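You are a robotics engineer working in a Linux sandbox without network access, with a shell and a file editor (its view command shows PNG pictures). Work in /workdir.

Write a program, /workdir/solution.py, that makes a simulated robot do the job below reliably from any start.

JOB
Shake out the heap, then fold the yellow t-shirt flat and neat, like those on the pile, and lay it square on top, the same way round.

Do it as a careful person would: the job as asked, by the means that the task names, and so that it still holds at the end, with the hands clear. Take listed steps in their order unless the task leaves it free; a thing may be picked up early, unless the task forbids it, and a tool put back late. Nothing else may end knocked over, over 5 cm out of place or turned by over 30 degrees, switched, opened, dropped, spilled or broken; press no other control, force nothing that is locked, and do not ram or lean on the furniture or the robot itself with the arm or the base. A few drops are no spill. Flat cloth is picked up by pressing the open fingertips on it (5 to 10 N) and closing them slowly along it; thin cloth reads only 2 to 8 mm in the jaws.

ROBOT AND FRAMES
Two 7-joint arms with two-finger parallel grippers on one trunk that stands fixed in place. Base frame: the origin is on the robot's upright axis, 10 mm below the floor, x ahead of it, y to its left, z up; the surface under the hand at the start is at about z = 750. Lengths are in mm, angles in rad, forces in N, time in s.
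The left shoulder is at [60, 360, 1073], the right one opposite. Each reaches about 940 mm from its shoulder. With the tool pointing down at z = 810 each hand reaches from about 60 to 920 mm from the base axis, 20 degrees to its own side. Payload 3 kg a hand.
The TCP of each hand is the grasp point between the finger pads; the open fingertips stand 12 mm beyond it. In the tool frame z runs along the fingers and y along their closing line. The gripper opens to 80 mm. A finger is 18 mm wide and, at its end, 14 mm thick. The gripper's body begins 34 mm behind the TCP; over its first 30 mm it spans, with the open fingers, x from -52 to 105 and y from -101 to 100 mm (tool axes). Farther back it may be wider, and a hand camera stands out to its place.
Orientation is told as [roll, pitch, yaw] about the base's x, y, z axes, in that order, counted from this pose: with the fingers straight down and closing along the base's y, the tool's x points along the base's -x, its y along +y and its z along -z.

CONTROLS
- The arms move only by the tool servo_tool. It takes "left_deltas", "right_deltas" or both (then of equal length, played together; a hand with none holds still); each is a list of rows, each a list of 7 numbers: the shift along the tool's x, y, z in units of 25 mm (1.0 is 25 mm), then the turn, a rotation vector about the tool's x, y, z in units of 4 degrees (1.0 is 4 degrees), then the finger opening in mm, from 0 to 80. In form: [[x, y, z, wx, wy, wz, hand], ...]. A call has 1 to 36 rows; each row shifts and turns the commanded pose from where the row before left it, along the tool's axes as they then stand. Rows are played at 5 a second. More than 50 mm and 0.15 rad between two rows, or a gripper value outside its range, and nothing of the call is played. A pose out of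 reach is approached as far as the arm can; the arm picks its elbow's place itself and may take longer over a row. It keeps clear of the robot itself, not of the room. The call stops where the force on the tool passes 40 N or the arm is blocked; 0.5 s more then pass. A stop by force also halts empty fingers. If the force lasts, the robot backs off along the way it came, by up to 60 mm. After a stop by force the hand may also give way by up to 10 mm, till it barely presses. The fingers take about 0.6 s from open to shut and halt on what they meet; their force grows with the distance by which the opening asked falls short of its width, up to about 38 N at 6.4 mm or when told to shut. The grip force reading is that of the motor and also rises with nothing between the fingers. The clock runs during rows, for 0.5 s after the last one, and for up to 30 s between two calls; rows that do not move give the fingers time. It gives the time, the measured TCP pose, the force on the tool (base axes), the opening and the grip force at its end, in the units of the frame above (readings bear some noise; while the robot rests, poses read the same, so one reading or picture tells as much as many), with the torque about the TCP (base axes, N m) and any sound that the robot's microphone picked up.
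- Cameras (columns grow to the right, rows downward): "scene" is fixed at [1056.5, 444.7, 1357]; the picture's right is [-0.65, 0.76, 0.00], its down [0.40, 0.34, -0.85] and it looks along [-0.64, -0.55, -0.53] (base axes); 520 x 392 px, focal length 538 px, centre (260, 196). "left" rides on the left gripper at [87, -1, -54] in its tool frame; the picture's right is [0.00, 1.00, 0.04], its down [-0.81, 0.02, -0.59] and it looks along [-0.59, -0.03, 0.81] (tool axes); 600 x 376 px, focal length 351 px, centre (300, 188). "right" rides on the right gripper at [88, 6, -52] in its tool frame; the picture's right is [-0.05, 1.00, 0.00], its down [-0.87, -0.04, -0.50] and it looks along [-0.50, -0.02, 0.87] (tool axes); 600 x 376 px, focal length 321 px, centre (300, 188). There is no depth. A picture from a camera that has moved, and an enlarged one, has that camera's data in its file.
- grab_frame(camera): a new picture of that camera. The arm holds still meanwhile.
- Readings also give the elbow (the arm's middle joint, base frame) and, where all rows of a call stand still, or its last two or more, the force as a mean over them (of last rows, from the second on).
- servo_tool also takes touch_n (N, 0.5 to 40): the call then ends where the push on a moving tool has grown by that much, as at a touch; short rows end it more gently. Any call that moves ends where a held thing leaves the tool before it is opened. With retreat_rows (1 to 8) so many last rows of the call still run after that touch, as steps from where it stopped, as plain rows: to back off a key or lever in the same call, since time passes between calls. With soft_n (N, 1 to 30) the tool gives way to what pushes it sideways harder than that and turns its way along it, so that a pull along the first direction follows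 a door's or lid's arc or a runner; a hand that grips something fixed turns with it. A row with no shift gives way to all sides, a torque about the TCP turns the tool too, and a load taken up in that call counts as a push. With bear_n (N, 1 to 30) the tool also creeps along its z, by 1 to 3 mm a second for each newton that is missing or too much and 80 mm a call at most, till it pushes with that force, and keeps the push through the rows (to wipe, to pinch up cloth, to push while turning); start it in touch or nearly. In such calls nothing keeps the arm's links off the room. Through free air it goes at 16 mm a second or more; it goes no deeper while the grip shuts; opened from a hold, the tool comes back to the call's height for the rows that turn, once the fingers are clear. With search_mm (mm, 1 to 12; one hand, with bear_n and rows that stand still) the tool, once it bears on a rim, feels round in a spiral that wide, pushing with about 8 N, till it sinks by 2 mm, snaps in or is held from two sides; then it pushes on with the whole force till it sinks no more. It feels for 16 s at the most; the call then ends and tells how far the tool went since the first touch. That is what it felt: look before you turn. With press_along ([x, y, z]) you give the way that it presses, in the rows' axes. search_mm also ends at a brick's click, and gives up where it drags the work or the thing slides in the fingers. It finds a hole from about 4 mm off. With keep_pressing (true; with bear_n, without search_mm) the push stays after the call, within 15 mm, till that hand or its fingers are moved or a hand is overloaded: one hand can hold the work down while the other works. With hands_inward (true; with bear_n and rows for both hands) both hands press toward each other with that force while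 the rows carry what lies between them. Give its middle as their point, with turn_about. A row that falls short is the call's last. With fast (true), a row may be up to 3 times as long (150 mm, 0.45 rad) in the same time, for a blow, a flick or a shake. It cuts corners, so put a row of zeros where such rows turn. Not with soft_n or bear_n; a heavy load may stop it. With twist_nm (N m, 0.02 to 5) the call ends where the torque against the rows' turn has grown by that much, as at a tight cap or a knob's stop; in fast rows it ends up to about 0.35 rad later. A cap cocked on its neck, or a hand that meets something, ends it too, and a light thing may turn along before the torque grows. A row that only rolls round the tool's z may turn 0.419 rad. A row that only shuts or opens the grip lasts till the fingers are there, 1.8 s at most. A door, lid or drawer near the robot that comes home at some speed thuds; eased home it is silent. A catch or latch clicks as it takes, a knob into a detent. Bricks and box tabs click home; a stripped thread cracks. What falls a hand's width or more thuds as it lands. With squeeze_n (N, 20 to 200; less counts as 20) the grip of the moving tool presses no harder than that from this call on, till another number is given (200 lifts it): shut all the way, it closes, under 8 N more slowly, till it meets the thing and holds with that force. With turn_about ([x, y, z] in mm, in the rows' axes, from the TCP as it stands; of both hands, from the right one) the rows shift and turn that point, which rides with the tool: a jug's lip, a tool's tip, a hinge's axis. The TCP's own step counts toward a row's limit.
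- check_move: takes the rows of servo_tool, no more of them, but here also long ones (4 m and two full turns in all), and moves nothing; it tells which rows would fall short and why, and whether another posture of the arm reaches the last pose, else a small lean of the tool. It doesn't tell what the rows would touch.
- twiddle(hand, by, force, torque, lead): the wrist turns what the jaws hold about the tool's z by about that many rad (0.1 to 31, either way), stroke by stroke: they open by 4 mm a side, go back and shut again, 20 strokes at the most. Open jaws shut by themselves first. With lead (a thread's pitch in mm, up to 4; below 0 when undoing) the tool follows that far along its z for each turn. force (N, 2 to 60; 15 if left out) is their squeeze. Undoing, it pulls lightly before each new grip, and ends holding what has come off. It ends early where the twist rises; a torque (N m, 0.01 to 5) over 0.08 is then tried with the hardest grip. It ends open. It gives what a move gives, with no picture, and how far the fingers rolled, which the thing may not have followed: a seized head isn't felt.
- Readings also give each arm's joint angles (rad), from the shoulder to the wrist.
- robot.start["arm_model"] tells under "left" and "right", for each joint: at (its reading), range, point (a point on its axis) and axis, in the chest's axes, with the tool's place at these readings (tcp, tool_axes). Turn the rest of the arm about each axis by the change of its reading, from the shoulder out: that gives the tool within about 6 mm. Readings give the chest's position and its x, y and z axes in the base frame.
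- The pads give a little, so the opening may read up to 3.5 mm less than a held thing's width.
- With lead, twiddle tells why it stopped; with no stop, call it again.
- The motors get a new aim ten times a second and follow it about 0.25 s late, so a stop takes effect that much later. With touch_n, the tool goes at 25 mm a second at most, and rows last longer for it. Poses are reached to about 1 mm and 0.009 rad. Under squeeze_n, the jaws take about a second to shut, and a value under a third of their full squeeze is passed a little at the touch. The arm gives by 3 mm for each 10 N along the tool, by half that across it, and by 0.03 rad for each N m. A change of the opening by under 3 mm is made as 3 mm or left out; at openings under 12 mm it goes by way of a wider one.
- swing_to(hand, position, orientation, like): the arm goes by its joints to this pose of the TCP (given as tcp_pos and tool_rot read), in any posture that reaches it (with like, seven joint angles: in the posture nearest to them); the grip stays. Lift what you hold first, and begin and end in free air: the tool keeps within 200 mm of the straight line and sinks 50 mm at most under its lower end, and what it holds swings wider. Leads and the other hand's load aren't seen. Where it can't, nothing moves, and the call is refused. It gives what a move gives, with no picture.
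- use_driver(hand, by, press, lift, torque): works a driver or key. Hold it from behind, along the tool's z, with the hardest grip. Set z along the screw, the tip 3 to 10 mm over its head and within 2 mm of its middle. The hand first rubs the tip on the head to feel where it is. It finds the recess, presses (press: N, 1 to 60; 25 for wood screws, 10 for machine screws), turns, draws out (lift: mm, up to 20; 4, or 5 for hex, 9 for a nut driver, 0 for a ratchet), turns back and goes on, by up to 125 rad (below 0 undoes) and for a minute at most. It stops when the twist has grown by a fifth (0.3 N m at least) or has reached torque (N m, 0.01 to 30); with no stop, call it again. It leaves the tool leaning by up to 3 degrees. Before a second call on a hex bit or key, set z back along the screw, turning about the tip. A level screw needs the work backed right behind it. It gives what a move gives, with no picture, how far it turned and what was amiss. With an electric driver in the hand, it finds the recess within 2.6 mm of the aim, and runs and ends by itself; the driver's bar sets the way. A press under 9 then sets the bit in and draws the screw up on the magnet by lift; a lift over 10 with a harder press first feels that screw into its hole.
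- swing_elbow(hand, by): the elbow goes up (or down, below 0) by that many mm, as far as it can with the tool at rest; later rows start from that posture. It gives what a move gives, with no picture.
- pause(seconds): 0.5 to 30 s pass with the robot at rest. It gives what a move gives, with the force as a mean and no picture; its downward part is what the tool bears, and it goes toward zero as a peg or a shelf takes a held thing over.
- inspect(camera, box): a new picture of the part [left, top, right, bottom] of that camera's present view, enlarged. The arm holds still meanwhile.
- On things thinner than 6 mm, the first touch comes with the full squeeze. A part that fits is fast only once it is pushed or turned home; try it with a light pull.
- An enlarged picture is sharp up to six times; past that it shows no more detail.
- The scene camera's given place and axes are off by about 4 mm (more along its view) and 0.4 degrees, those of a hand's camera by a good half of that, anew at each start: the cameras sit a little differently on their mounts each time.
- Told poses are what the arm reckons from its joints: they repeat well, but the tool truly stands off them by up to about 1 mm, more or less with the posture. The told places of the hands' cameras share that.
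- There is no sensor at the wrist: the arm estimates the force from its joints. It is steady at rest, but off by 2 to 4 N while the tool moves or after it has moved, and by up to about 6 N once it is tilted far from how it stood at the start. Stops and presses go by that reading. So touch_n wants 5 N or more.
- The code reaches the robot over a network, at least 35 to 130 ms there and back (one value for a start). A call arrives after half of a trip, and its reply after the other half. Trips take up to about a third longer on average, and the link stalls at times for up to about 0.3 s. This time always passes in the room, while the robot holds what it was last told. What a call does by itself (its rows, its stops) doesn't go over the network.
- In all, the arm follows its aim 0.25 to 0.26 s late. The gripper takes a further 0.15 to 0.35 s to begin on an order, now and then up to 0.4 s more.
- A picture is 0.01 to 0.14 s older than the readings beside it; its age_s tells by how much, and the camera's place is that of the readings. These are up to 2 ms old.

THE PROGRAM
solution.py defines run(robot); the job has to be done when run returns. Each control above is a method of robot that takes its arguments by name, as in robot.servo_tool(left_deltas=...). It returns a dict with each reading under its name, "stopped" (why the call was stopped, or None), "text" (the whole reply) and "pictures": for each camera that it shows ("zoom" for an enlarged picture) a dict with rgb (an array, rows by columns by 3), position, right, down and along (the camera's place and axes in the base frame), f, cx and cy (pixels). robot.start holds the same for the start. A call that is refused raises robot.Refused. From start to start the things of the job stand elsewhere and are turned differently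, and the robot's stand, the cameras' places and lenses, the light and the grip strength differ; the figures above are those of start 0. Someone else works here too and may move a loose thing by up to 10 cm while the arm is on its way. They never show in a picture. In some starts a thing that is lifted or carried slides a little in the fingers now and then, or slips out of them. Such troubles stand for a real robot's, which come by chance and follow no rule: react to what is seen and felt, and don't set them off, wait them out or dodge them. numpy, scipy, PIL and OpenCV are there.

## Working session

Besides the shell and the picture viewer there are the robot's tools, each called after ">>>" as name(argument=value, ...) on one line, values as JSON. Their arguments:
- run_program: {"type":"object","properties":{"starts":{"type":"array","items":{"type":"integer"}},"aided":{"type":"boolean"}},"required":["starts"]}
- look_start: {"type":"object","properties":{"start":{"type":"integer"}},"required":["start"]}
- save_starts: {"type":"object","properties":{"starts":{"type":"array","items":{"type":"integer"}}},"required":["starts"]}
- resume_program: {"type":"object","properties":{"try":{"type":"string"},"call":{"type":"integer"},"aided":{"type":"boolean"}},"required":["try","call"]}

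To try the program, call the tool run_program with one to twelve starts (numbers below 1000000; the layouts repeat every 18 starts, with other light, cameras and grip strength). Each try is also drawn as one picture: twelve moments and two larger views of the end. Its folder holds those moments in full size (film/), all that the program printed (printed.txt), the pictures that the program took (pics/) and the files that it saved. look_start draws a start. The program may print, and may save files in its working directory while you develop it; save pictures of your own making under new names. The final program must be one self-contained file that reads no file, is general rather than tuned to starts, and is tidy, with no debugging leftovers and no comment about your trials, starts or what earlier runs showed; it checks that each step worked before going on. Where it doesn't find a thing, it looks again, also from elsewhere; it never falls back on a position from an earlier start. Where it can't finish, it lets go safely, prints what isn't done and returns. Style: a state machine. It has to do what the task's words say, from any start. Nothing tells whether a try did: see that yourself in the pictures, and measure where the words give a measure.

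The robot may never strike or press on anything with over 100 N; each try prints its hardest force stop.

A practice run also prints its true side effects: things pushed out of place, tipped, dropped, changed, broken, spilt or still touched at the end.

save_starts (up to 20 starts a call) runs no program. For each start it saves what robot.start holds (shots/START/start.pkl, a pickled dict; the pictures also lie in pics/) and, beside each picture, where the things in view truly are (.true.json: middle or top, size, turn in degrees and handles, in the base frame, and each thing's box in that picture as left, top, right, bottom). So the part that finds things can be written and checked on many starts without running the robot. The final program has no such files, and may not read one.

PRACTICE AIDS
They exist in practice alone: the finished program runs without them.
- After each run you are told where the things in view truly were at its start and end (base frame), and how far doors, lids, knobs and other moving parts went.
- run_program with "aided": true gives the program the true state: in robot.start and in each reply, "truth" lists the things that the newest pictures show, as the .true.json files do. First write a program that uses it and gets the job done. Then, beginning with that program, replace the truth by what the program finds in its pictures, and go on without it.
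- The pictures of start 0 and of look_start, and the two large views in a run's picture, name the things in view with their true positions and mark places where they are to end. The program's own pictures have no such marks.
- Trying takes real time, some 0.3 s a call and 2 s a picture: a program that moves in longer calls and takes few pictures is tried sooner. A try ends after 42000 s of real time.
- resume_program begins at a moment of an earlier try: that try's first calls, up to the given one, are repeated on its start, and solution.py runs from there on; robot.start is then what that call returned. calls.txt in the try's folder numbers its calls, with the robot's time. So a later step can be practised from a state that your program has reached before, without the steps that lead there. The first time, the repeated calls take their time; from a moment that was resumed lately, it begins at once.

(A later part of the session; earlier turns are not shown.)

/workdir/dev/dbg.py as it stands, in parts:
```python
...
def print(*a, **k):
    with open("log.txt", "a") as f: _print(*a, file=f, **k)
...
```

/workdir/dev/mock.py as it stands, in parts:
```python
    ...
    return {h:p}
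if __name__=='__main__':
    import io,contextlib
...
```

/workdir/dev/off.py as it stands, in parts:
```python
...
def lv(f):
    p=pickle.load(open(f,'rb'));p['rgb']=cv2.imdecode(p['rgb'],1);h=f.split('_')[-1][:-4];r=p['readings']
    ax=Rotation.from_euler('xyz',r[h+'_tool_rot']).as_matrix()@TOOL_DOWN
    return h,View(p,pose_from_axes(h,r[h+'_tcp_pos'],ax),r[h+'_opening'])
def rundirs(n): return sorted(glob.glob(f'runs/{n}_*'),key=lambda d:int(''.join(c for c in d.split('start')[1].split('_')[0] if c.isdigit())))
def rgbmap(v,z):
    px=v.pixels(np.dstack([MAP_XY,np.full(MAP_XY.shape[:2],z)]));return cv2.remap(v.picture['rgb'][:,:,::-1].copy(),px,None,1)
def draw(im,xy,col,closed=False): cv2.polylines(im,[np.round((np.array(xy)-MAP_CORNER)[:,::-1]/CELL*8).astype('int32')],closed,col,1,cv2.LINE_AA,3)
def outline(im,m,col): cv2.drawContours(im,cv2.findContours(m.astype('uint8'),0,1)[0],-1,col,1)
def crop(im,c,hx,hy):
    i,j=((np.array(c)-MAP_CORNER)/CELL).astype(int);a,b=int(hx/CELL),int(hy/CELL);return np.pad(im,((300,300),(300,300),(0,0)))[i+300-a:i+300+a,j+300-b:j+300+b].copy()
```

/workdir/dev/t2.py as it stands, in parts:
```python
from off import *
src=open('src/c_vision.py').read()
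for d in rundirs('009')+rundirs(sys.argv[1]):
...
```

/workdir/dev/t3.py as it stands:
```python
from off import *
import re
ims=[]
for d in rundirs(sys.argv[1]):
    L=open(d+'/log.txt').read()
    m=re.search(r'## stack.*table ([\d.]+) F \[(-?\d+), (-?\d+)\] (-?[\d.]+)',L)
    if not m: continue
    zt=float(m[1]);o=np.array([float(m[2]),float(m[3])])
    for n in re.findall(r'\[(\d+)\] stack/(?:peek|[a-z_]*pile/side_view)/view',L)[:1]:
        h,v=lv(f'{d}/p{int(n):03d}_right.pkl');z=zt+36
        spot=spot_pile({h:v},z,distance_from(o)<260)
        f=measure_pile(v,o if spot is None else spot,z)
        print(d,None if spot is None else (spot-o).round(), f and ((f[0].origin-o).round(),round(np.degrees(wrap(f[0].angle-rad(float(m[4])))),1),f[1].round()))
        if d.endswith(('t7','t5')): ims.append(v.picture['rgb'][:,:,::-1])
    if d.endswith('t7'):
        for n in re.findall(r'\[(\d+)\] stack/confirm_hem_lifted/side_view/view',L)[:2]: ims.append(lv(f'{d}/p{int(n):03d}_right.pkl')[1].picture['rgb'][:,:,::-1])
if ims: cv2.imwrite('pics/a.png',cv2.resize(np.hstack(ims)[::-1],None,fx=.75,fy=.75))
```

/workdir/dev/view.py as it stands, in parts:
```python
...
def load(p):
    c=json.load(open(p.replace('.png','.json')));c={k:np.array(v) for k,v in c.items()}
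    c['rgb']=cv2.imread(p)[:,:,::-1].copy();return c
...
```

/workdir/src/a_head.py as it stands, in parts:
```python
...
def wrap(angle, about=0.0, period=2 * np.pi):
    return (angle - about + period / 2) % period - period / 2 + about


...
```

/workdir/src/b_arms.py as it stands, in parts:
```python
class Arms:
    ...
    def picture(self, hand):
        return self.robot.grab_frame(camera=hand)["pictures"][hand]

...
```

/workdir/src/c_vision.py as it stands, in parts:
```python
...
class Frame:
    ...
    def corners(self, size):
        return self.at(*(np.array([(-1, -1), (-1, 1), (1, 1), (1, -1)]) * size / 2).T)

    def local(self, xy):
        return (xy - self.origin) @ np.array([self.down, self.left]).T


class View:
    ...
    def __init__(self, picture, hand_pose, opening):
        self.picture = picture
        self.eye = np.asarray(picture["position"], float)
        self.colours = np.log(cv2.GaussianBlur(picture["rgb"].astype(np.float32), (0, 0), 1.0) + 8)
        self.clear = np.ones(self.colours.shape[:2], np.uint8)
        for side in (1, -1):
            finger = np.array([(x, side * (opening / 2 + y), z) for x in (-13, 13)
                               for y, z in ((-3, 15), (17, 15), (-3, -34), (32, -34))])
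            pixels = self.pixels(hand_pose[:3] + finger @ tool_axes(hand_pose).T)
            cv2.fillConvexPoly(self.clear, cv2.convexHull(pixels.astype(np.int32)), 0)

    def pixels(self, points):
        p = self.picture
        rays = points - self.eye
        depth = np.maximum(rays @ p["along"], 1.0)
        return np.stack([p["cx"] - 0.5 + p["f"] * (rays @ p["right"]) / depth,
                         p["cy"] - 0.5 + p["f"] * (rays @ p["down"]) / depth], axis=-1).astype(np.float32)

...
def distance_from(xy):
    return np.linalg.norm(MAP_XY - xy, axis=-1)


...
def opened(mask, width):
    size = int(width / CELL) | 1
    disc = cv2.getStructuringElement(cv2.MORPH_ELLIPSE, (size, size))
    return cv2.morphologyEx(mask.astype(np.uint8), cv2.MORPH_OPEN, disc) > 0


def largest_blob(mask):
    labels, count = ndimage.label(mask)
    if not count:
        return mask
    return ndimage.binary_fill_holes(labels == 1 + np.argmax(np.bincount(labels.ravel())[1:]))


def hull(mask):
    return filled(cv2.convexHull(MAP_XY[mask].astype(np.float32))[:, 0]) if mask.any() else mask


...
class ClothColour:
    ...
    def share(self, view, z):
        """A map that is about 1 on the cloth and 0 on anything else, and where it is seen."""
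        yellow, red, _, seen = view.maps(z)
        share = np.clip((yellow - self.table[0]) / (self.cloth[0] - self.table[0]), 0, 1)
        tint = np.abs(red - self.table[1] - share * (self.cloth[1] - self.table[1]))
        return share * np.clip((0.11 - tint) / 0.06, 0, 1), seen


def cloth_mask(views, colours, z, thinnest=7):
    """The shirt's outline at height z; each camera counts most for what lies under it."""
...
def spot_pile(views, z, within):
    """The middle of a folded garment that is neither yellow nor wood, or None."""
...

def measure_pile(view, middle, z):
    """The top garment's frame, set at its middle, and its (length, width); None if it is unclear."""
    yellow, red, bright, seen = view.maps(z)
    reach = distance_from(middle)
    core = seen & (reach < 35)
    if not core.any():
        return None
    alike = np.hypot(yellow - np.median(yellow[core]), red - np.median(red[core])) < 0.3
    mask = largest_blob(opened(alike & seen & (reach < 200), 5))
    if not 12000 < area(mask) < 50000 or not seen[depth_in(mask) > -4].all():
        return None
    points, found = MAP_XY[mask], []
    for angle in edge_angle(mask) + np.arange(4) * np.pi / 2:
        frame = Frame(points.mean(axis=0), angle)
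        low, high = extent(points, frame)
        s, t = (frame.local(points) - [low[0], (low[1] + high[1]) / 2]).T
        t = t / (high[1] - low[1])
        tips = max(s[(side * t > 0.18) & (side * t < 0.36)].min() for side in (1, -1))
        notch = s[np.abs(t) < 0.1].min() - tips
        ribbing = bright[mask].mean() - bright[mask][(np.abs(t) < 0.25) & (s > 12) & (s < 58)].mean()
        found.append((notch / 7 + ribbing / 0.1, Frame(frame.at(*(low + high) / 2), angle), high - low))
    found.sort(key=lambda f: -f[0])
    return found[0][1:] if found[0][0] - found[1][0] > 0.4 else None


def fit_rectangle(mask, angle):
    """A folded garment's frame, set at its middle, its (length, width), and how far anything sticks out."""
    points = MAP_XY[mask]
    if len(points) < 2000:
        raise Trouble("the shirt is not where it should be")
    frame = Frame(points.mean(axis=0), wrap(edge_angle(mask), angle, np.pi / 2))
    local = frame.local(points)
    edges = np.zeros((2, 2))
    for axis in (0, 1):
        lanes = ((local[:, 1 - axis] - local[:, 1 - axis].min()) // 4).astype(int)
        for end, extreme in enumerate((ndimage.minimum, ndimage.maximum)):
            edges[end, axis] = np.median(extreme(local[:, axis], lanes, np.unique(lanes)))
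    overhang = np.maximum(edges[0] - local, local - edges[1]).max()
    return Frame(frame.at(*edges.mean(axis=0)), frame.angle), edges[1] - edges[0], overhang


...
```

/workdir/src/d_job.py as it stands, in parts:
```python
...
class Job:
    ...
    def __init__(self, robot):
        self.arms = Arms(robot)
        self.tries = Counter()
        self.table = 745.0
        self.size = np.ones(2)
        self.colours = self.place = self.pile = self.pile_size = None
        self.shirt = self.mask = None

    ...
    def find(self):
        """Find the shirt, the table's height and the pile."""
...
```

```bash
cd /workdir && cat dev/off.py; cat > dev/t4.py <<'EOF'
from off import *
import re
src=open('src/c_vision.py').read()
src=src[src.index('def measure_pile'):src.index('def fit_rectangle')].replace("return found[0][1:] if found[0][0] - found[1][0] > 0.4 else None","return found")
exec(src.replace('measure_pile','mp'))
for r in sys.argv[1:]:
  for d in rundirs(r):
    L=open(d+'/log.txt').read()
    m=re.search(r'## find.*table ([\d.]+).* pile \[(-?\d+), (-?\d+)\] (-?[\d.]+)',L)
    if not m: continue
    zt=float(m[1]);o=np.array([float(m[2]),float(m[3])]);out=[]
    for n in re.findall(r'\[(\d+)\] [a-z_/]*see_pile/close_up/view',L):
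        h,v=lv(f'{d}/p{int(n):03d}_left.pkl');z=zt+36
        spot=spot_pile({h:v},z,distance_from(o)<260)
        f=mp(v,o if spot is None else spot,z)
        out.append(f and (round(np.degrees(wrap(f[0][1].angle)),1),round(f[0][0],1),round(f[1][0],1),f[0][2].round().astype(int).tolist()))
    print(d[5:],o,str(out).replace('np.float64','').replace('np.float32','').replace('(','').replace(')',''))
EOF
cd /workdir && PYTHONPATH=dev python3 dev/t4.py 016; PYTHONPATH=dev python3 dev/t3.py 016; grep -h "^## find" runs/016_*/log.txt | sed 's/|.*//' | cut -c 16-150
```

```text
import glob,pickle,sys,time,os
sys.path.insert(0,'dev')
from view import sheet
for f in ('a_head','b_arms','c_vision','d_job'):
    if os.path.exists(f'src/{f}.py'): exec(compile(open(f'src/{f}.py').read(),f,'exec'))
np.set_printoptions(precision=2,suppress=True,linewidth=200)
def lv(f):
    p=pickle.load(open(f,'rb'));p['rgb']=cv2.imdecode(p['rgb'],1);h=f.split('_')[-1][:-4];r=p['readings']
    ax=Rotation.from_euler('xyz',r[h+'_tool_rot']).as_matrix()@TOOL_DOWN
    return h,View(p,pose_from_axes(h,r[h+'_tcp_pos'],ax),r[h+'_opening'])
def rundirs(n): return sorted(glob.glob(f'runs/{n}_*'),key=lambda d:int(''.join(c for c in d.split('start')[1].split('_')[0] if c.isdigit())))
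def rgbmap(v,z):
    px=v.pixels(np.dstack([MAP_XY,np.full(MAP_XY.shape[:2],z)]));return cv2.remap(v.picture['rgb'][:,:,::-1].copy(),px,None,1)
def draw(im,xy,col,closed=False): cv2.polylines(im,[np.round((np.array(xy)-MAP_CORNER)[:,::-1]/CELL*8).astype('int32')],closed,col,1,cv2.LINE_AA,3)
def outline(im,m,col): cv2.drawContours(im,cv2.findContours(m.astype('uint8'),0,1)[0],-1,col,1)
def crop(im,c,hx,hy):
    i,j=((np.array(c)-MAP_CORNER)/CELL).astype(int);a,b=int(hx/CELL),int(hy/CELL);return np.pad(im,((300,300),(300,300),(0,0)))[i+300-a:i+300+a,j+300-b:j+300+b].copy()
table 734.7 F [517, 73] 344.0 size [1. 1.] pile [749, 481] -25.5 [171, 159] place [801, 4] 174.5 
table 743.5 F [349, -4] 356.0 size [1. 1.] pile [501, 414] -10.0 [170, 158] place [768, 0] 180.0 
table 743.5 F [349, -4] 356.0 size [1. 1.] pile [499, 415] -9.7 [169, 157] place [768, 0] 180.0 
table 743.2 F [349, -4] 356.0 size [1. 1.] pile [501, 413] -9.9 [169, 156] place [768, 0] 180.0 
table 738.6 F [374, 32] 352.0 size [1. 1.] pile [629, 332] -2.7 [172, 159] place [769, -16] 180.4 
table 748.0 F [517, -39] 16.0 size [1. 1.] pile [617, 397] 42.7 [173, 161] place [807, 24] 183.5 
table 732.0 F [397, -15] 16.0 size [1. 1.] pile [504, 401] 29.7 [169, 157] place [768, 10] 180.0 
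table 737.1 F [479, -44] 20.0 size [1. 1.] pile [486, 355] 18.1 [170, 158] place [775, 0] 180.0 
table 747.3 F [458, 38] 352.0 size [1. 1.] pile [663, 371] -41.7 [172, 159] place [778, -23] 181.6 
table 749.3 F [523, 14] 356.0 size [1. 1.] pile [644, 403] -31.7 [169, 157] place [795, -13] 184.0 
table 743.2 F [486, 14] 0.0 size [1. 1.] pile [671, 436] -45.4 [168, 156] place [799, -4] 185.0 
table 747.3 F [500, 27] 8.0 size [1. 1.] pile [583, 398] 44.4 [166, 155] place [790, 27] 178.8 Traceback (most recent call last):
  File "/workdir/dev/t4.py", line 1, in <module>
    from off import *
  File "/workdir/dev/off.py", line 3, in <module>
    from view import sheet
  File "/workdir/dev/view.py", line 1, in <module>
    import cv2,numpy as np,json,sys,glob,os
ModuleNotFoundError: No module named 'cv2'
Traceback (most recent call last):
  File "/workdir/dev/t3.py", line 1, in <module>
    from off import *
  File "/workdir/dev/off.py", line 3, in <module>
    from view import sheet
  File "/workdir/dev/view.py", line 1, in <module>
    import cv2,numpy as np,json,sys,glob,os
ModuleNotFoundError: No module named 'cv2'
```

```bash
cd /workdir && python3 dev/t4.py 016; python3 dev/t3.py 016
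```

```text
016_start1 [749. 481.] [-25.5, 2.2, -0.6, [171, 159], -25.5, 2.1, -0.6, [170, 158]]
016_start2 [617. 397.] [42.7, 1.7, -0.7, [173, 161], 42.4, 1.9, -0.7, [172, 161]]
016_start3 [504. 401.] [29.7, 1.9, -0.6, [169, 157], 29.8, 2.0, -0.7, [169, 157]]
016_start4 [486. 355.] [18.1, 1.9, -0.7, [170, 158], 18.2, 1.9, -0.7, [170, 158]]
016_start5 [663. 371.] [-41.7, 2.0, -0.7, [172, 159], -41.6, 2.1, -0.7, [172, 160]]
016_start6 [644. 403.] [-31.7, 1.9, -0.6, [169, 157], -31.9, 1.8, -0.6, [169, 157]]
016_start7 [671. 436.] [-45.4, 2.0, -0.7, [168, 156], -45.7, 2.0, -0.7, [168, 157]]
016_start8 [583. 398.] [44.4, 2.0, -0.7, [166, 155], 44.4, 2.0, -0.6, [166, 154]]
016_start15 [629. 332.] [-2.7, 2.1, -0.6, [172, 159], -3.0, 1.9, -0.6, [171, 160]]
016_start101 [501. 414.] [-10.0, 2.0, -0.6, [170, 158], -10.2, 2.0, -0.6, [170, 158]]
016_start119 [499. 415.] [-9.7, 1.9, -0.6, [169, 157], -9.7, 1.9, -0.6, [169, 157], -10.0, 1.9, -0.6, [169, 157], -10.0, 1.9, -0.6, [169, 157], -9.9, 1.9, -0.6, [169, 157]]
016_start137 [501. 413.] [-9.9, 1.8, -0.5, [169, 156], -9.7, 1.8, -0.5, [168, 156]]
runs/016_start1 [ 4. -1.] (array([3., 4.]), np.float64(3.9), array([172., 162.]))
runs/016_start2 [-1. -8.] (array([-1., -2.]), np.float64(2.8), array([171., 158.]))
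runs/016_start3 [1. 4.] (array([-0.,  4.]), np.float64(3.1), array([176., 162.]))
runs/016_start4 [ 5. -4.] (array([ 3., -2.]), np.float64(2.5), array([175., 163.]))
runs/016_start5 [ 4. -2.] (array([4., 1.]), np.float64(4.3), array([176., 163.]))
runs/016_start6 [  7. -28.] (array([-0., -0.]), np.float64(-0.0), array([167., 171.]))
runs/016_start7 [8. 2.] (array([7., 6.]), np.float64(3.8), array([175., 164.]))
runs/016_start8 [-4.  6.] (array([-4.,  7.]), np.float64(2.8), array([174., 161.]))
runs/016_start15 [ 3. -4.] (array([2., 2.]), np.float64(3.1), array([171., 162.]))
runs/016_start101 [4. 4.] (array([3., 6.]), np.float64(3.9), array([171., 162.]))
runs/016_start137 [5. 5.] (array([3., 6.]), np.float64(3.6), array([171., 162.]))
```

```bash
cd /workdir && cat > dev/t5.py <<'EOF'
from off import *
import re,zlib
def dec(v):
    if type(v) is tuple and len(v) == 3 and isinstance(v[0], str) and v[0] == "@":
        o = object.__new__(globals()[v[1]]); o.__dict__.update(v[2]); return o
    if type(v) is dict: return {k: dec(x) for k, x in v.items()}
    return v
def state(d,name):
    f=sorted(glob.glob(f'{d}/state_{name}_*.bin'),key=lambda f:int(f.split('_')[-1][:-4]))
    return dec(pickle.loads(zlib.decompress(open(f[-1],'rb').read()))[0]) if f else None
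if __name__=='__main__':
  ims=[]
  for d in rundirs(sys.argv[1]):
    if os.environ.get("S") and d.split('start')[1] not in os.environ["S"].split(): continue
    S=state(d,'check')
    if not S: continue
    L=open(d+'/log.txt').read()
    n=re.findall(r'\[(\d+)\] check/see_packet/close_up/view',L)[-1]
    h,v=lv(f'{d}/p{int(n):03d}_left.pkl');z=S['table']+59
    m=cloth_mask({h:v},S['colours'],z,5);im=rgbmap(v,z);outline(im,m,(255,0,255))
    R,sz,ov=fit_rectangle(hull(m),S['pile'].angle);draw(im,R.corners(sz),(0,255,0),True);draw(im,S['pile'].corners(S['pile_size']),(255,255,255),True)
    im=cv2.resize(crop(im,S['pile'].origin,150,150)[::-1,::-1],None,fx=1.6,fy=1.6);cv2.putText(im,d.split('start')[1],(3,16),0,.55,(255,0,0),2);ims.append(im)
  while len(ims)%4: ims.append(ims[0]*0)
  cv2.imwrite('pics/a.png',np.vstack([np.hstack(ims[k:k+4]) for k in range(0,len(ims),4)]))
EOF
S="1 4 5 8 15 7 101" python3 dev/t5.py 016; ls runs/016_start8/film
```

```text
00_0s.png
01_12s.png
02_23s.png
03_34s.png
04_48s.png
05_63s.png
06_82s.png
07_92s.png
08_108s.png
09_122s.png
10_139s.png
11_152s.png
```

View /workdir/pics/a.png

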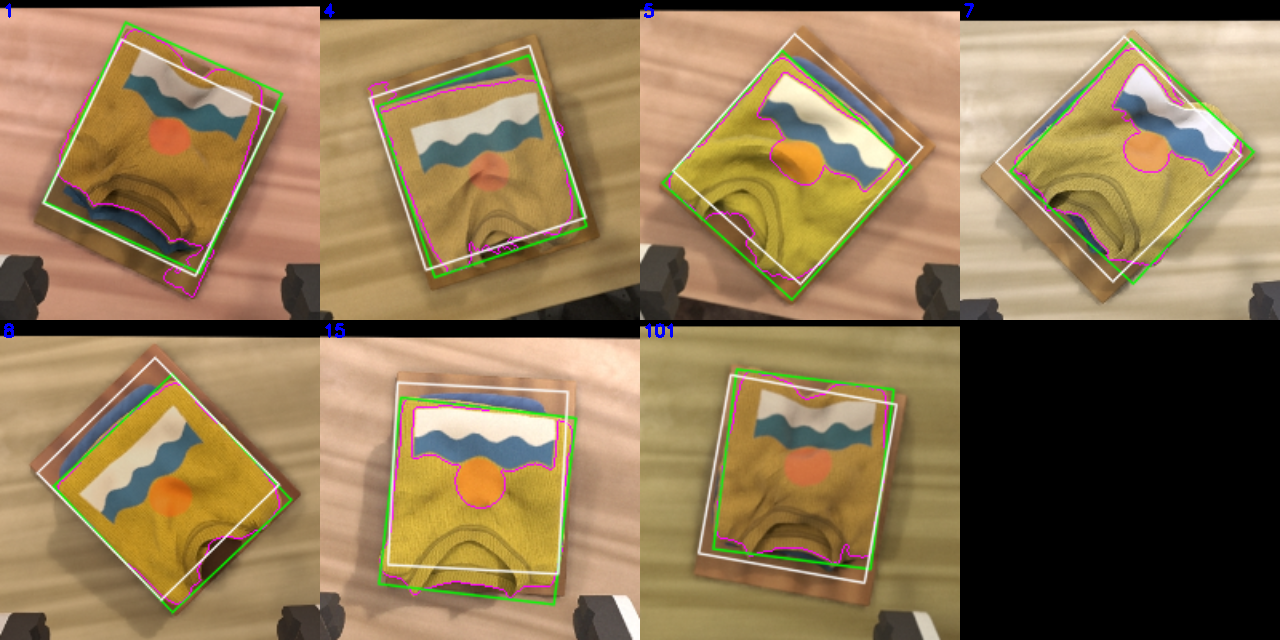

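```bash
cd /workdir && cat > dev/side.py <<'EOF'
from t5 import *
ims=[]
for d in rundirs(sys.argv[1]):
    if os.environ.get("S") and d.split('start')[1] not in os.environ["S"].split(): continue
    S=state(d,'check')
    if not S: continue
    L=open(d+'/log.txt').read()
    for n in re.findall(r'\[(\d+)\] (?:%s)/side_view/view'%(sys.argv[2] if len(sys.argv)>2 else 'check'),L):
        h,v=lv(f'{d}/p{int(n):03d}_right.pkl');c=v.pixels(np.r_[S['pile'].origin,S['table']+50])
        im=cv2.getRectSubPix(v.picture['rgb'][:,:,::-1].copy(),(240,150),(float(c[0]),float(c[1])))[::-1,::-1]
        im=np.clip(im*(235/np.percentile(im.max(-1),97)),0,255).astype('uint8')
        im=cv2.resize(im,None,fx=1.6,fy=1.6,interpolation=cv2.INTER_CUBIC);cv2.putText(im,d.split('start')[1],(3,16),0,.55,(255,0,0),2);ims.append(im)
while len(ims)%4: ims.append(ims[0]*0)
cv2.imwrite('pics/a.png',np.vstack([np.hstack(ims[k:k+4]) for k in range(0,len(ims),4)]))
EOF
S="1 4 5 8 15 7 101" python3 dev/side.py 016; python3 - <<'EOF'
import pickle
p=pickle.load(open(sorted(__import__('glob').glob('/workdir/runs/016_start8/p*.pkl'))[-1],'rb'))
for k,v in p['truth'].items(): print(k,{a:b for a,b in v.items() if a not in('name','box','boxes')})
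EOF
```

```text
yellow t-shirt {'centre': [570.0, 387.0, 807.0], 'corners': [[674.0, 382.0, 805.0], [573.0, 490.0, 821.0], [466.0, 383.0, 812.0], [563.0, 285.0, 806.0]], 'top_z': 830.0, 'own_corners': [[540.0, 333.0, 818.0], [514.0, 362.0, 812.0], [576.0, 340.0, 811.0], [539.0, 382.0, 805.0]], 'lies_open': 0.26, 'neck': [525.0, 356.0, 798.0]}
folded blue t-shirt {'centre': [582.0, 400.0, 783.0], 'corners': [[684.0, 424.0, 787.0], [606.0, 501.0, 787.0], [481.0, 410.0, 774.0], [562.0, 295.0, 776.0]], 'top_z': 794.0}
folded green t-shirt {'centre': [583.0, 391.0, 764.0], 'corners': [[686.0, 411.0, 769.0], [611.0, 491.0, 768.0], [482.0, 406.0, 773.0], [558.0, 287.0, 771.0]], 'top_z': 774.0}
linen board {'centre': [582.0, 392.0, 751.0], 'size': [200.0, 240.0, 8.0], 'yaw': 134.0, 'tilt': 0, 'foot_top_z': [747.0, 755.0]}
```

View /workdir/pics/a.png

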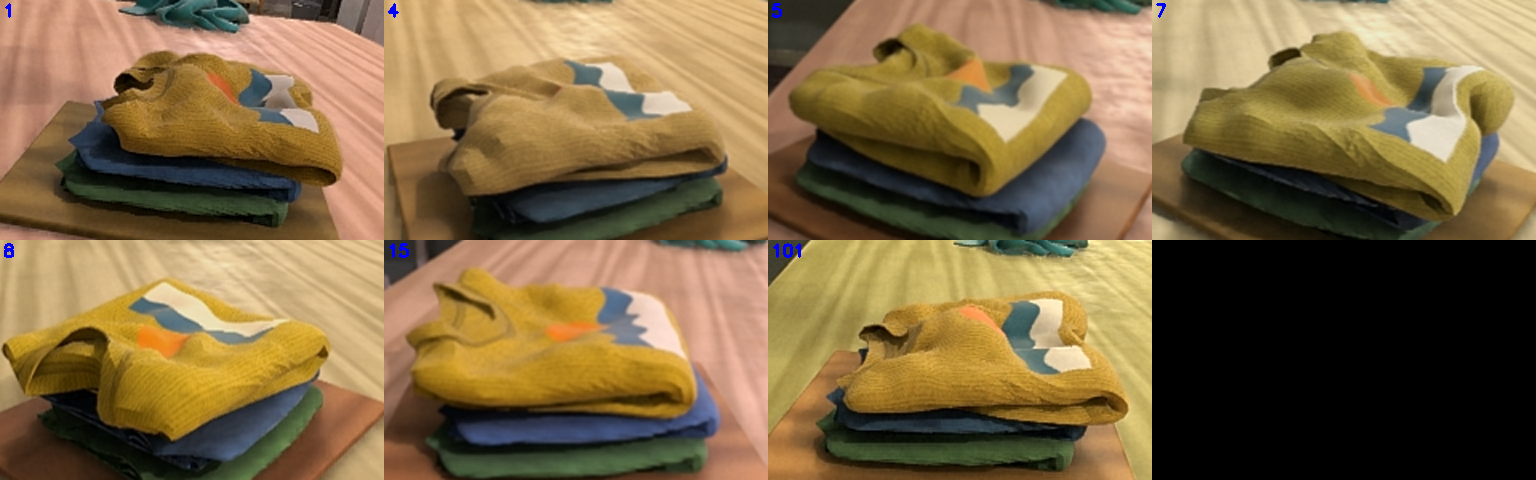

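```bash
cd /workdir && for s in 2 119 101 15 8; do echo == $s; grep -h "fold_half/\(take/pinch/press\|carry\|stroke\)" runs/016_start$s/log.txt | sed 's/ q[-0-9.,]*//g; s/ r[0-9]* / /' | cut -c1-170; grep -h "^## fold_right" runs/016_start$s/log.txt | cut -c1-330; done; S="2 119 101 15 8" W=2000 python3 dev/tops.py 016 260 fold_right:left:-1 'fold_half!:left:0' fold_half:left:-1
```

```text
== 2
[63] fold_half/take/pinch/press  t=99.5 | l [778, 90, 766] Fz7 o5.0 g13 | r [790, -16, 766] Fz8 o1.9 g45 
[64] fold_half/carry  t=103.6 | l [503, 64, 785] Fz1 o4.5 g10 | r [516, -51, 785] Fz-1 o1.9 g45 
[65] fold_half/stroke_off  t=109.7 | l [458, 60, 839] Fz-1 o36.5 g0 | r [471, -55, 840] Fz-1 o36.0 g0 
## fold_right t=88.2 table 748.0 F [792, 53] 185.6 edges [[-97, 63], [-96, 64], [-96, 63], [-96, 61], [-95, 58]] | neck [1, -10, 3] own [[331, -51, 19], [326, 10, 17], [63, -51, 7], [66, 11, 16]] corners [[10, 64, 13], [333, 60, 6], [334, -93, 5], [14, -95, 12]] top 29 open 0.55
== 119
[63] fold_half/take/pinch/press  t=98.3 | l [744, 39, 762] Fz8 o7.4 g6 | r [740, -70, 762] Fz6 o7.2 g4 
[64] fold_half/carry  t=102.2 | l [470, 55, 782] Fz1 o4.1 g25 | r [465, -60, 779] Fz-0 o3.4 g25 
[65] fold_half/stroke_off  t=104.8 | l [427, 57, 838] Fz-1 o36.0 g0 | r [420, -59, 834] Fz-0 o36.5 g0 
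## fold_right t=86.4 table 743.5 F [755, 0] 177.4 edges [[-87, 53], [-87, 57], [-89, 59], [-89, 58], [-88, 55]] | neck [1, -18, 2] own [[326, -46, 24], [325, 7, 18], [75, -57, 12], [69, 28, 14]] corners [[9, 53, 18], [332, 54, 2], [331, -87, 8], [3, -85, 8]] top 28 open 0.52
== 101
[69] fold_half/take/pinch/press  t=108.6 | l [740, 63, 761] Fz8 o4.7 g24 | r [745, -47, 761] Fz9 o3.1 g37 
[70] fold_half/carry  t=112.0 | l [469, 56, 782] Fz2 o4.3 g23 | r [472, -60, 781] Fz1 o3.1 g37 
[71] fold_half/stroke_off  t=118.1 | l [425, 56, 836] Fz1 o36.3 g0 | r [427, -62, 835] Fz0 o36.0 g0 
## fold_right t=100.2 table 743.5 F [754, 17] 180.5 edges [[-83, 62], [-86, 63], [-87, 63], [-90, 63], [-91, 56]] | neck [2, -9, 2] own [[328, -52, 16], [322, 11, 18], [75, -31, 8], [66, 22, 20]] corners [[16, -81, 10], [18, 64, 14], [330, 53, 2], [326, -93, 10]] top 36 open 0.52
== 15
[62] fold_half/take/pinch/press  t=98.7 | l [746, 49, 756] Fz8 o7.0 g4 | r [751, -60, 757] Fz8 o2.7 g23 
[63] fold_half/carry  t=102.2 | l [472, 43, 777] Fz2 o2.7 g23 | r [476, -74, 778] Fz0 o2.3 g23 
[64] fold_half/stroke_off  t=104.0 | l [427, 42, 831] Fz1 o35.9 g0 | r [431, -77, 832] Fz0 o35.5 g0 
## fold_right t=86.6 table 738.6 F [759, 10] 182.1 edges [[-92, 60], [-91, 61], [-91, 61], [-90, 60], [-89, 58]] | neck [1, -14, 1] own [[330, -46, 18], [326, 8, 13], [68, -60, 9], [67, 21, 20]] corners [[8, -90, 9], [9, 58, 15], [337, 55, 6], [336, -88, 3]] top 29 open 0.54
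== 8
[62] fold_half/take/pinch/press  t=97.0 | l [762, 62, 765] Fz8 o4.1 g39 | r [754, -48, 765] Fz7 o3.3 g39 
[63] fold_half/carry  t=101.2 | l [498, 83, 784] Fz2 o3.7 g39 | r [490, -33, 785] Fz1 o3.0 g39 
[64] fold_half/stroke_off  t=103.7 | l [453, 86, 839] Fz-1 o35.5 g0 | r [447, -30, 839] Fz1 o36.3 g0 
## fold_right t=88.7 table 747.3 F [773, 22] 175.2 edges [[-91, 58], [-91, 60], [-92, 57], [-95, 54], [-92, 50]] | neck [2, -6, 2] own [[322, -53, 21], [324, 4, 21], [69, -45, 15], [73, 5, 12]] corners [[13, 60, 9], [331, 48, 12], [327, -88, 2], [7, -81, 13]] top 36 open 0.53
```

View /workdir/pics/sheet.png

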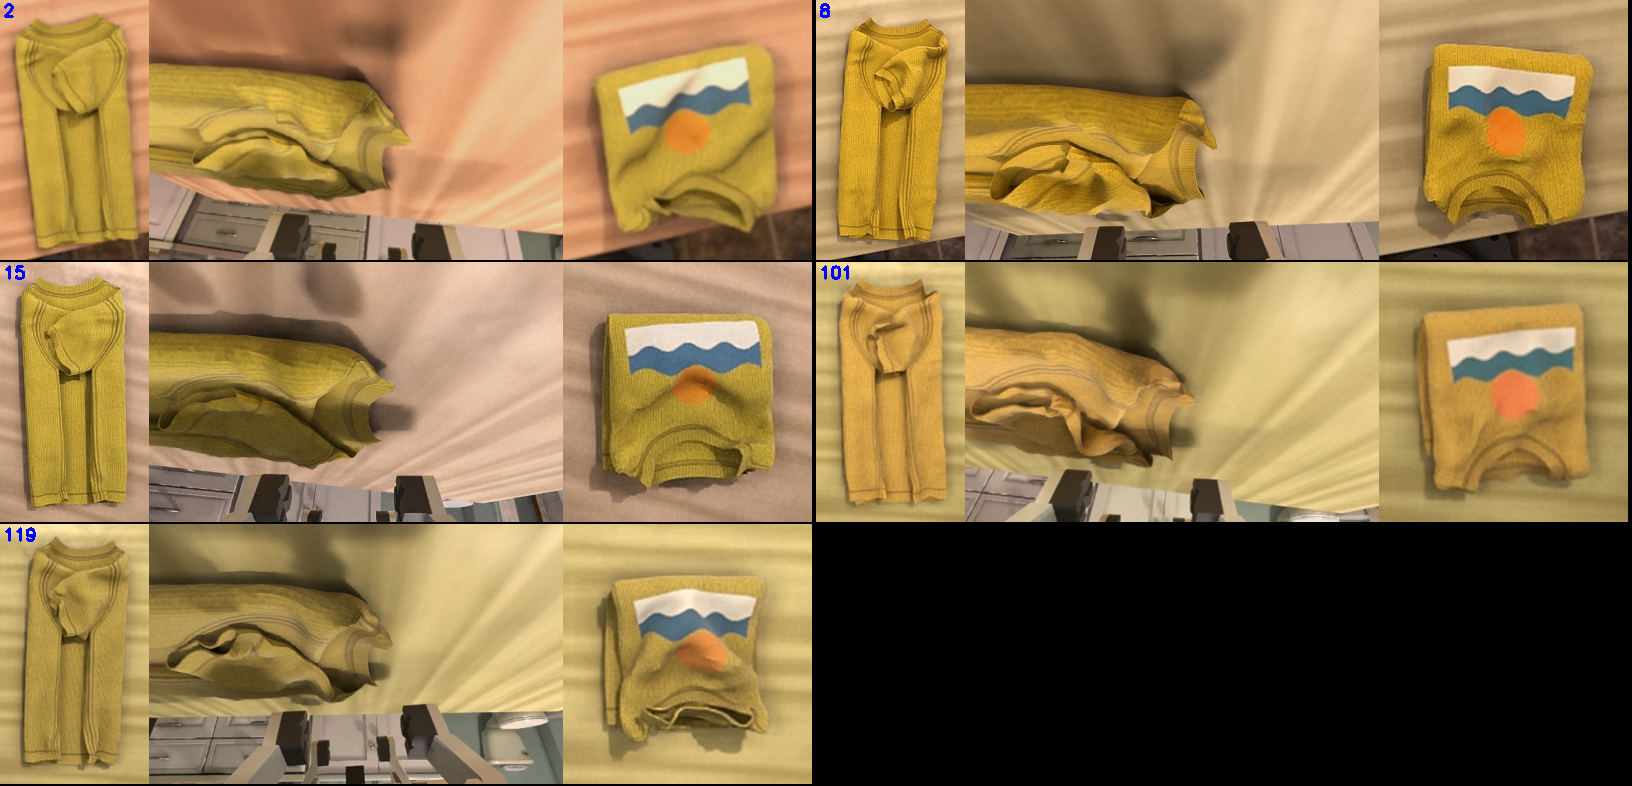

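```bash
cd /workdir && mkdir -p dev/src016 && cp src/*.py dev/src016/ && cat dev/ids.py | cut -c1-300 | head -20; ls dev; grep -h "stack/take/pinch/press" runs/016_start{2,3,6,137,4,5,8,15}/log.txt | sed 's/ q[-0-9.,]*//g'; ls shots | tr '\n' ' '; cat dev/mock2.py
```

```text
IDS={3: [650.0, 256.0, 1006.0, 516.8, -245.5, 1027.9], 83: [544.5, 187.7, 1001.9, 492.1, -189.9, 986.2], 56: [543.5, 210.6, 993.5, 495.0, -256.8, 1022.3], 5002: [522.6, 184.5, 1009.0, 640.6, -206.7, 1013.1], 8: [621.2, 214.2, 987.5, 623.7, -313.8, 1008.1], 5: [595.4, 280.1, 1050.8, 589.2, -285.5, 99
def start_id(robot):
    q=np.array(robot.start['left_tcp_pos']+robot.start['right_tcp_pos'])
    return min(IDS,key=lambda k:np.linalg.norm(q-IDS[k]))
base.py
build.sh
common.py
dbg.py
e1.py
e2.py
e3.py
e4.py
ids.py
land.py
lay.py
mkids.py
mkres.py
mock.py
mock2.py
multi.py
off.py
res.sh
sep.py
side.py
src014
src016
t1.py
t2.py
t3.py
t4.py
t5.py
tail.py
tops.py
var.py
view.py
[81] stack/take/pinch/press  t=131.2 r94 | l [557, 10, 768] Fz8 o9.9 g44 
[80] stack/take/pinch/press  t=123.5 r72 | l [514, 2, 751] Fz8 o11.0 g29 
[80] stack/take/pinch/press  t=131.3 r110 | l [535, -34, 771] Fz8 o9.0 g25 
[86] stack/take/pinch/press  t=129.5 r91 | l [524, -4, 766] Fz9 o12.2 g38 
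[80] stack/take/pinch/press  t=131.8 r124 | l [449, 12, 755] Fz9 o4.9 g40 
[81] stack/take/pinch/press  t=144.5 r153 | l [474, -41, 766] Fz9 o7.0 g22 
[80] stack/take/pinch/press  t=128.2 r60 | l [470, 26, 768] Fz10 o7.8 g36 
[79] stack/take/pinch/press  t=124.8 r76 | l [456, -24, 758] Fz11 o8.2 g17 
0 1 10 1001 101 11 119 12 123456 13 137 14 15 155 16 17 173 18 19 191 2 20 209 29 3 37 4 47 5 5002 56 6 65 7 70003 8 83 9 999999 import sys,os,glob,pickle,cv2,numpy as np
sys.path.insert(0,'dev')
import mock
G={};exec(compile(open('solution.py').read(),'solution.py','exec'),G)
n=int(sys.argv[1]);r=mock.Robot(n)
P=[pickle.load(open(f,'rb')) for f in sorted(glob.glob(f'runs/009_start{n}/p*.pkl'))]
for p in P: p['rgb']=cv2.imdecode(p['rgb'],1)
zt=P[2]['truth']['linen board']['foot_top_z'][0]
def grab(camera):
    c=mock.Lazy(r,camera)[camera];p=min(P,key=lambda p:np.linalg.norm(p['position']-c['position']));z=zt+(36 if p is P[2] else 2)
    v,u=np.mgrid[:376,:600];d=c['along']+((u+.5-c['cx'])/c['f'])[...,None]*c['right']+((v+.5-c['cy'])/c['f'])[...,None]*c['down']
    Q=c['position']+d*((z-c['position'][2])/d[...,2:])-p['position'];k=Q@p['along']
    c['rgb']=cv2.remap(p['rgb'],(p['cx']-.5+p['f']*(Q@p['right'])/k).astype('f'),(p['cy']-.5+p['f']*(Q@p['down'])/k).astype('f'),1)
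    return {'pictures':{camera:c},'stopped':None}
r.grab_frame=grab
sv=r.servo_tool
def servo(**k):
    rep=sv(**k);rep['stopped']=None;rep['text']=''
    if 'touch_n' in k: rep['left_tcp_pos'][2]=zt+14.5;rep['stopped']='touch'
    return rep
r.servo_tool=servo
cm=G['cloth_mask']
def fake(views,colours,z,*a,**k):
    f=sys._getframe(1);names=[];job=None
    while f: names.append(f.f_code.co_name);job=job or f.f_locals.get('self');f=f.f_back
    O=G['OUTLINE'].copy();box=np.array([(-84,-77),(84,-77),(84,77),(-84,77.)])
    T=job.tries
    if 'check' in names: return G['filled'](job.pile.at(*box.T))
    elif T["fold the shirt in half"]: O=box+[265,0]
    elif T["fold the right side in"]: O[:,1]=np.clip(O[:,1],-76,76)
    elif T["fold the left side in"]: O[:,1]=np.minimum(O[:,1],76)
    elif 'shake' in names: return cm(views,colours,z,*a,**k)
    return G['filled'](job.place.at(*O.T))
G['cloth_mask']=fake
def soft(n):
    f=getattr(G['Job'],n)
    def g(*a):
        try: f(*a)
        except G['Trouble']: pass
    setattr(G['Job'],n,g)
for n_ in ('confirm_cloth','confirm_hem_lifted'): soft(n_)
os.makedirs('/tmp/mk',exist_ok=True);os.chdir('/tmp/mk');os.system('rm -f *')
G['run'](r)
os.system("grep -E '^(##|!!)' log.txt | cut -d'|' -f1")
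```

```bash
cd /workdir && awk '/def stack/,/def check/' runs/015_start5/solution.py; grep -h "hem lying\|TROUBLE" runs/015_*/log.txt | tr '\n' ';'; for s in 5 15 7; do grep -h "TROUBLE\|^## packet\|^## check" runs/015_start$s/log.txt | cut -c1-220; done
```

```text
    def stack(self):
        """Carry the packet by its collar and hem, and lay it on the pile, fold first."""
        arms, again = self.arms, self.attempt("carry the shirt to the pile")
        self.see_cloth()
        expected = Frame(MAP_XY[hull(self.mask)].mean(axis=0), self.shirt.angle + np.pi)
        self.see_pile(self.pile.origin)
        packet, size, overhang = self.see_packet(expected, self.table)
        self.packet = packet
        if np.abs(size - self.pile_size).max() > 45 or overhang > 45:
            raise Trouble("the shirt is not folded like those on the pile")
        fold, neck = size[0] / 2, reach_of(self.mask, packet, 0, 0)[0]
        if self.lower_half is None:
            self.lower_half = fold - packet.local(self.hem)[0]
        bite = np.clip(fold - self.lower_half + K["hem_bite"] + 6 * again - neck, 42, 68)
        width = min(bite + 17, 80)
        _report(self, "packet"); print("## bite", round(bite), "neck", round(neck), "hem", round(fold - self.lower_half))
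        s, yaw = neck + bite - width / 2, packet.yaw - np.pi / 2
        hang = fold - s - 10
        arms.go({"left": pose(packet.at(s, 120), self.table + 250, yaw)})
        arms.unwind()
        self.take({"left": pose(packet.at(s, 0), 6, yaw, -packet.down * rad(5))}, width, 9)
        arms.carry({"left": [pose(packet.at(s + hang * (1 - np.cos(a)), 0), self.table + 20 + hang * np.sin(a), yaw)
                             for a in np.linspace(0.3, 1.35, 5)]}, 30.0)
        self.confirm_hem_lifted(packet.at(fold - self.lower_half + 22, 0))
        self.park_right()
        arms.carry({"left": [shifted(arms.pose("left"), z=90)]}, 30.0)
        pile, top, edge = self.pile, self.table + PILE_TOP, self.pile_size[0] / 2
        yaw, lean = wrap(pile.angle - np.pi / 2, -np.pi / 2), -pile.down * rad(K["lean"])
        last = K["inset"] - (size[0] + self.pile_size[0]) / 4
        arms.carry({"left": [pose(pile.origin, top + hang + 130, yaw, lean)]}, 35.0)
        self.confirm_pile()
        route = [pose(pile.at(edge + (last - edge) * np.sin(a), 0), top + K["pile_end"] + (hang + 10 - K["pile_end"]) * np.cos(a), yaw, lean)
                 for a in np.linspace(0.1, np.pi / 2, 8)]
        arms.carry({"left": [shifted(route[0], z=45)] + route}, 35.0)
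        self.view("right")
        arms.stroke_off({"left": -pile.down}, K["pile_open"], K["pile_path"] + ((40, 160),))
        return self.check

    def check(self):
## hem lying 0.0;!! TROUBLE stack the right hand fell short by 34 mm;## hem lying 0.0;!! TROUBLE stack the right hand fell short by 35 mm;## hem lying 0.0;!! TROUBLE stack the right hand fell short by 37 mm;## hem lying 0.0;!! TROUBLE stack the right hand fell short by 34 mm;## hem lying 0.0;## hem lying 0.0;## hem lying 0.0;!! TROUBLE fold_half stopped in row 3 (right hand): the held thing left the tool; the commanded pose is now the measured one;## hem lying 0.0;## hem lying 0.0;## hem lying 0.0;## hem lying 0.0;!! TROUBLE fold_right the left hand does not hold the cloth;## hem lying 0.0;## hem lying 0.0;## hem lying 1093.5;!! TROUBLE stack the hem was not gripped along with the collar;## hem lying 717.75;!! TROUBLE stack the pile has moved;## hem lying 0.0;!! TROUBLE stack the pile has moved;!! TROUBLE stack the shirt is not folded like those on the pile;## hem lying 0.0;!! TROUBLE fold_right the left hand does not hold the cloth
## packet t=139.2 table 747.3 F [527, -55] 365.9 rect [0, 0] 0.0 size [162, 165] over 5 | neck [-76, 9, 19] own [[-68, -32, 11], [-64, 35, 14], [-14, -22, 12], [35, -25, 5]] corners [[80, -77, 17], [76, 78, 17], [-70, 81
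## check t=176.2 table 747.3 F [663, 370] -41.8 rect [-3, 0] -4.3 size [176, 159] over 5 | neck [-68, 9, 67] own [[-74, -35, 62], [-63, 40, 67], [-11, -15, 60], [29, -12, 50]] corners [[84, 66, 56], [-65, 75, 53], [-76, 
!! TROUBLE fold_half stopped in row 3 (right hand): the held thing left the tool; the commanded pose is now the measured one
## packet t=138.7 table 738.7 F [528, -12] 364.0 rect [0, 0] 0.0 size [166, 171] over 4 | neck [-72, -3, 18] own [[-71, -19, 16], [-65, 39, 11], [-13, -37, 17], [20, -14, 4]] corners [[81, -74, 19], [78, 77, 12], [-67, 8
## check t=169.4 table 738.7 F [629, 332] -2.8 rect [-16, -2] -2.8 size [168, 170] over 3 | neck [-75, 0, 78] own [[-75, -8, 77], [-88, 37, 78], [-19, -37, 62], [-6, -7, 49]] corners [[62, -76, 55], [68, 77, 72], [-94, 5
## packet t=111.7 table 743.2 F [521, -25] 366.9 rect [0, 0] 0.0 size [171, 167] over 6 | neck [-74, -27, 0] own [[-57, -24, 10], [-47, 40, 10], [-4, -15, 15], [-30, 15, 8]] corners [[87, -77, 18], [76, 75, 20], [-76, 57
!! TROUBLE stack the hem was not gripped along with the collar
## packet t=143.6 table 743.2 F [504, -31] 367.0 rect [0, 0] 0.0 size [162, 170] over 10 | neck [-68, -22, -19] own [[-60, -21, 5], [-49, 43, 7], [-5, -12, 15], [-31, 19, 6]] corners [[84, -74, 21], [69, 81, 8], [-46, 93
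!! TROUBLE stack the pile has moved
## packet t=185.2 table 743.2 F [598, 196] 373.0 rect [0, 0] 0.0 size [173, 143] over 16 | neck [-19, 68, 2] own [[25, 18, 2], [85, 26, 2], [46, 43, 6], [-79, 18, 1]] corners [[86, 61, 19], [-32, 82, 13], [-86, -33, 4], 
!! TROUBLE stack the pile has moved
!! TROUBLE stack the shirt is not folded like those on the pile
```

```bash
cd /workdir && cat > dev/t6.py <<'EOF'
from t5 import *
for r in sys.argv[1:]:
  for d in rundirs(r):
    S=state(d,'check')
    if not S: continue
    L=open(d+'/log.txt').read()
    n=re.findall(r'\[(\d+)\] check/see_packet/close_up/view',L)[-1]
    h,v=lv(f'{d}/p{int(n):03d}_left.pkl');z=S['table']+59
    n=re.findall(r'\[(\d+)\] stack/see_pile/close_up/view',L)[-1]
    _,v0=lv(f'{d}/p{int(n):03d}_left.pkl')
    C=S['colours']['left'];sh0,seen0=C.share(v0,z);sh,seen=C.share(v,z)
    near=seen0&(distance_from(S['pile'].origin)<140)
    board=np.percentile(sh0[near],97);thr=np.clip((board+1)/2,.55,.85)
    out=[]
    for t in (.55,thr,.75):
        m=largest_blob(opened((sh>t)&seen,5));R,sz,ov=fit_rectangle(hull(m),S['pile'].angle);out+= [f"{S['pile'].local(R.origin).round()} {np.degrees(R.angle-S['pile'].angle):.0f} {sz.round()} {ov:.0f}"]
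    print(d[5:],f'{board:.2f}',' | '.join(out))
EOF
python3 dev/t6.py 015 016
```

```text
015_start2 0.19 [-1. -1.] -7 [175. 169.] 6 | [-1. -0.] -7 [174. 168.] 7 | [-4.  1.] -9 [167. 164.] 7
015_start3 0.06 [ 2. -0.] -3 [176. 142.] 11 | [ 2. -0.] -3 [176. 142.] 11 | [ 2. -0.] -3 [174. 139.] 12
015_start4 0.64 [-6.  5.] -2 [150. 148.] 11 | [  1. -30.] 2 [115.  79.] 6 | [ -0. -29.] 1 [120.  78.] 18
015_start5 0.04 [-3.  0.] -4 [176. 159.] 5 | [-3.  0.] -4 [176. 159.] 5 | [-6.  1.] -5 [164. 156.] 4
015_start6 0.05 [-4. -2.] -6 [174. 158.] 6 | [-4. -2.] -6 [174. 158.] 6 | [-5. -2.] -7 [169. 156.] 5
015_start8 0.02 [-7.  2.] -1 [168. 139.] 2 | [-7.  2.] -1 [168. 139.] 2 | [-8.  2.] -1 [166. 137.] 2
015_start15 0.08 [-16.  -2.] -3 [168. 170.] 3 | [-16.  -2.] -3 [168. 170.] 3 | [-17.  -2.] -3 [165. 168.] 3
015_start101 0.07 [-4.  1.] -5 [162. 146.] 4 | [-4.  1.] -5 [162. 146.] 4 | [-5.  0.] -5 [158. 144.] 5
015_start119 0.14 [-15.  -6.] 6 [165. 157.] 6 | [-15.  -6.] 6 [165. 157.] 6 | [-15.  -9.] 7 [159. 152.] 4
015_start137 0.59 [-9. -7.] -3 [183. 161.] 3 | [-4. -2.] -7 [165. 150.] 4 | [-4. -2.] -7 [166. 151.] 5
016_start1 0.53 [10.  0.] 1 [185. 161.] 24 | [18.  4.] 0 [165. 156.] 5 | [18.  4.] 0 [165. 156.] 5
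016_start2 0.25 [-18.   3.] 3 [146. 161.] 6 | [-18.   3.] 3 [145. 160.] 6 | [-17.   3.] 3 [142. 155.] 7
016_start3 0.06 [-14.  -2.] 6 [126. 154.] 6 | [-14.  -2.] 6 [126. 154.] 6 | [-14.  -2.] 5 [123. 152.] 6
016_start4 0.65 [-9. -1.] 0 [169. 150.] 21 | [-12.  -2.] -1 [155. 145.] 3 | [-12.  -2.] -1 [156. 147.] 3
016_start5 0.04 [-18.  -3.] -0 [167. 163.] 4 | [-18.  -3.] -0 [167. 163.] 4 | [-18.  -3.] -0 [165. 160.] 4
016_start6 0.04 [-30.   2.] -1 [106. 153.] 10 | [-30.   2.] -1 [106. 153.] 10 | [-30.   3.] -2 [101. 148.] 10
016_start7 0.13 [  7. -10.] 3 [168. 156.] 4 | [  7. -10.] 3 [168. 156.] 4 | [  6. -11.] 2 [161. 154.] 4
016_start8 0.01 [-19.  -0.] -1 [163. 153.] 2 | [-19.  -0.] -1 [163. 153.] 2 | [-18.  -0.] -0 [159. 151.] 2
016_start15 0.08 [-21.  -1.] -4 [176. 165.] 6 | [-21.  -1.] -4 [176. 165.] 6 | [-22.  -1.] -4 [172. 163.] 6
016_start101 0.07 [10. -4.] 3 [170. 149.] 3 | [10. -4.] 3 [170. 149.] 3 | [10. -4.] 3 [165. 147.] 3
016_start137 0.59 [-23.  -3.] 0 [161. 154.] 5 | [-7.  2.] -1 [123. 141.] 8 | [-7.  2.] -1 [126. 142.] 7
```

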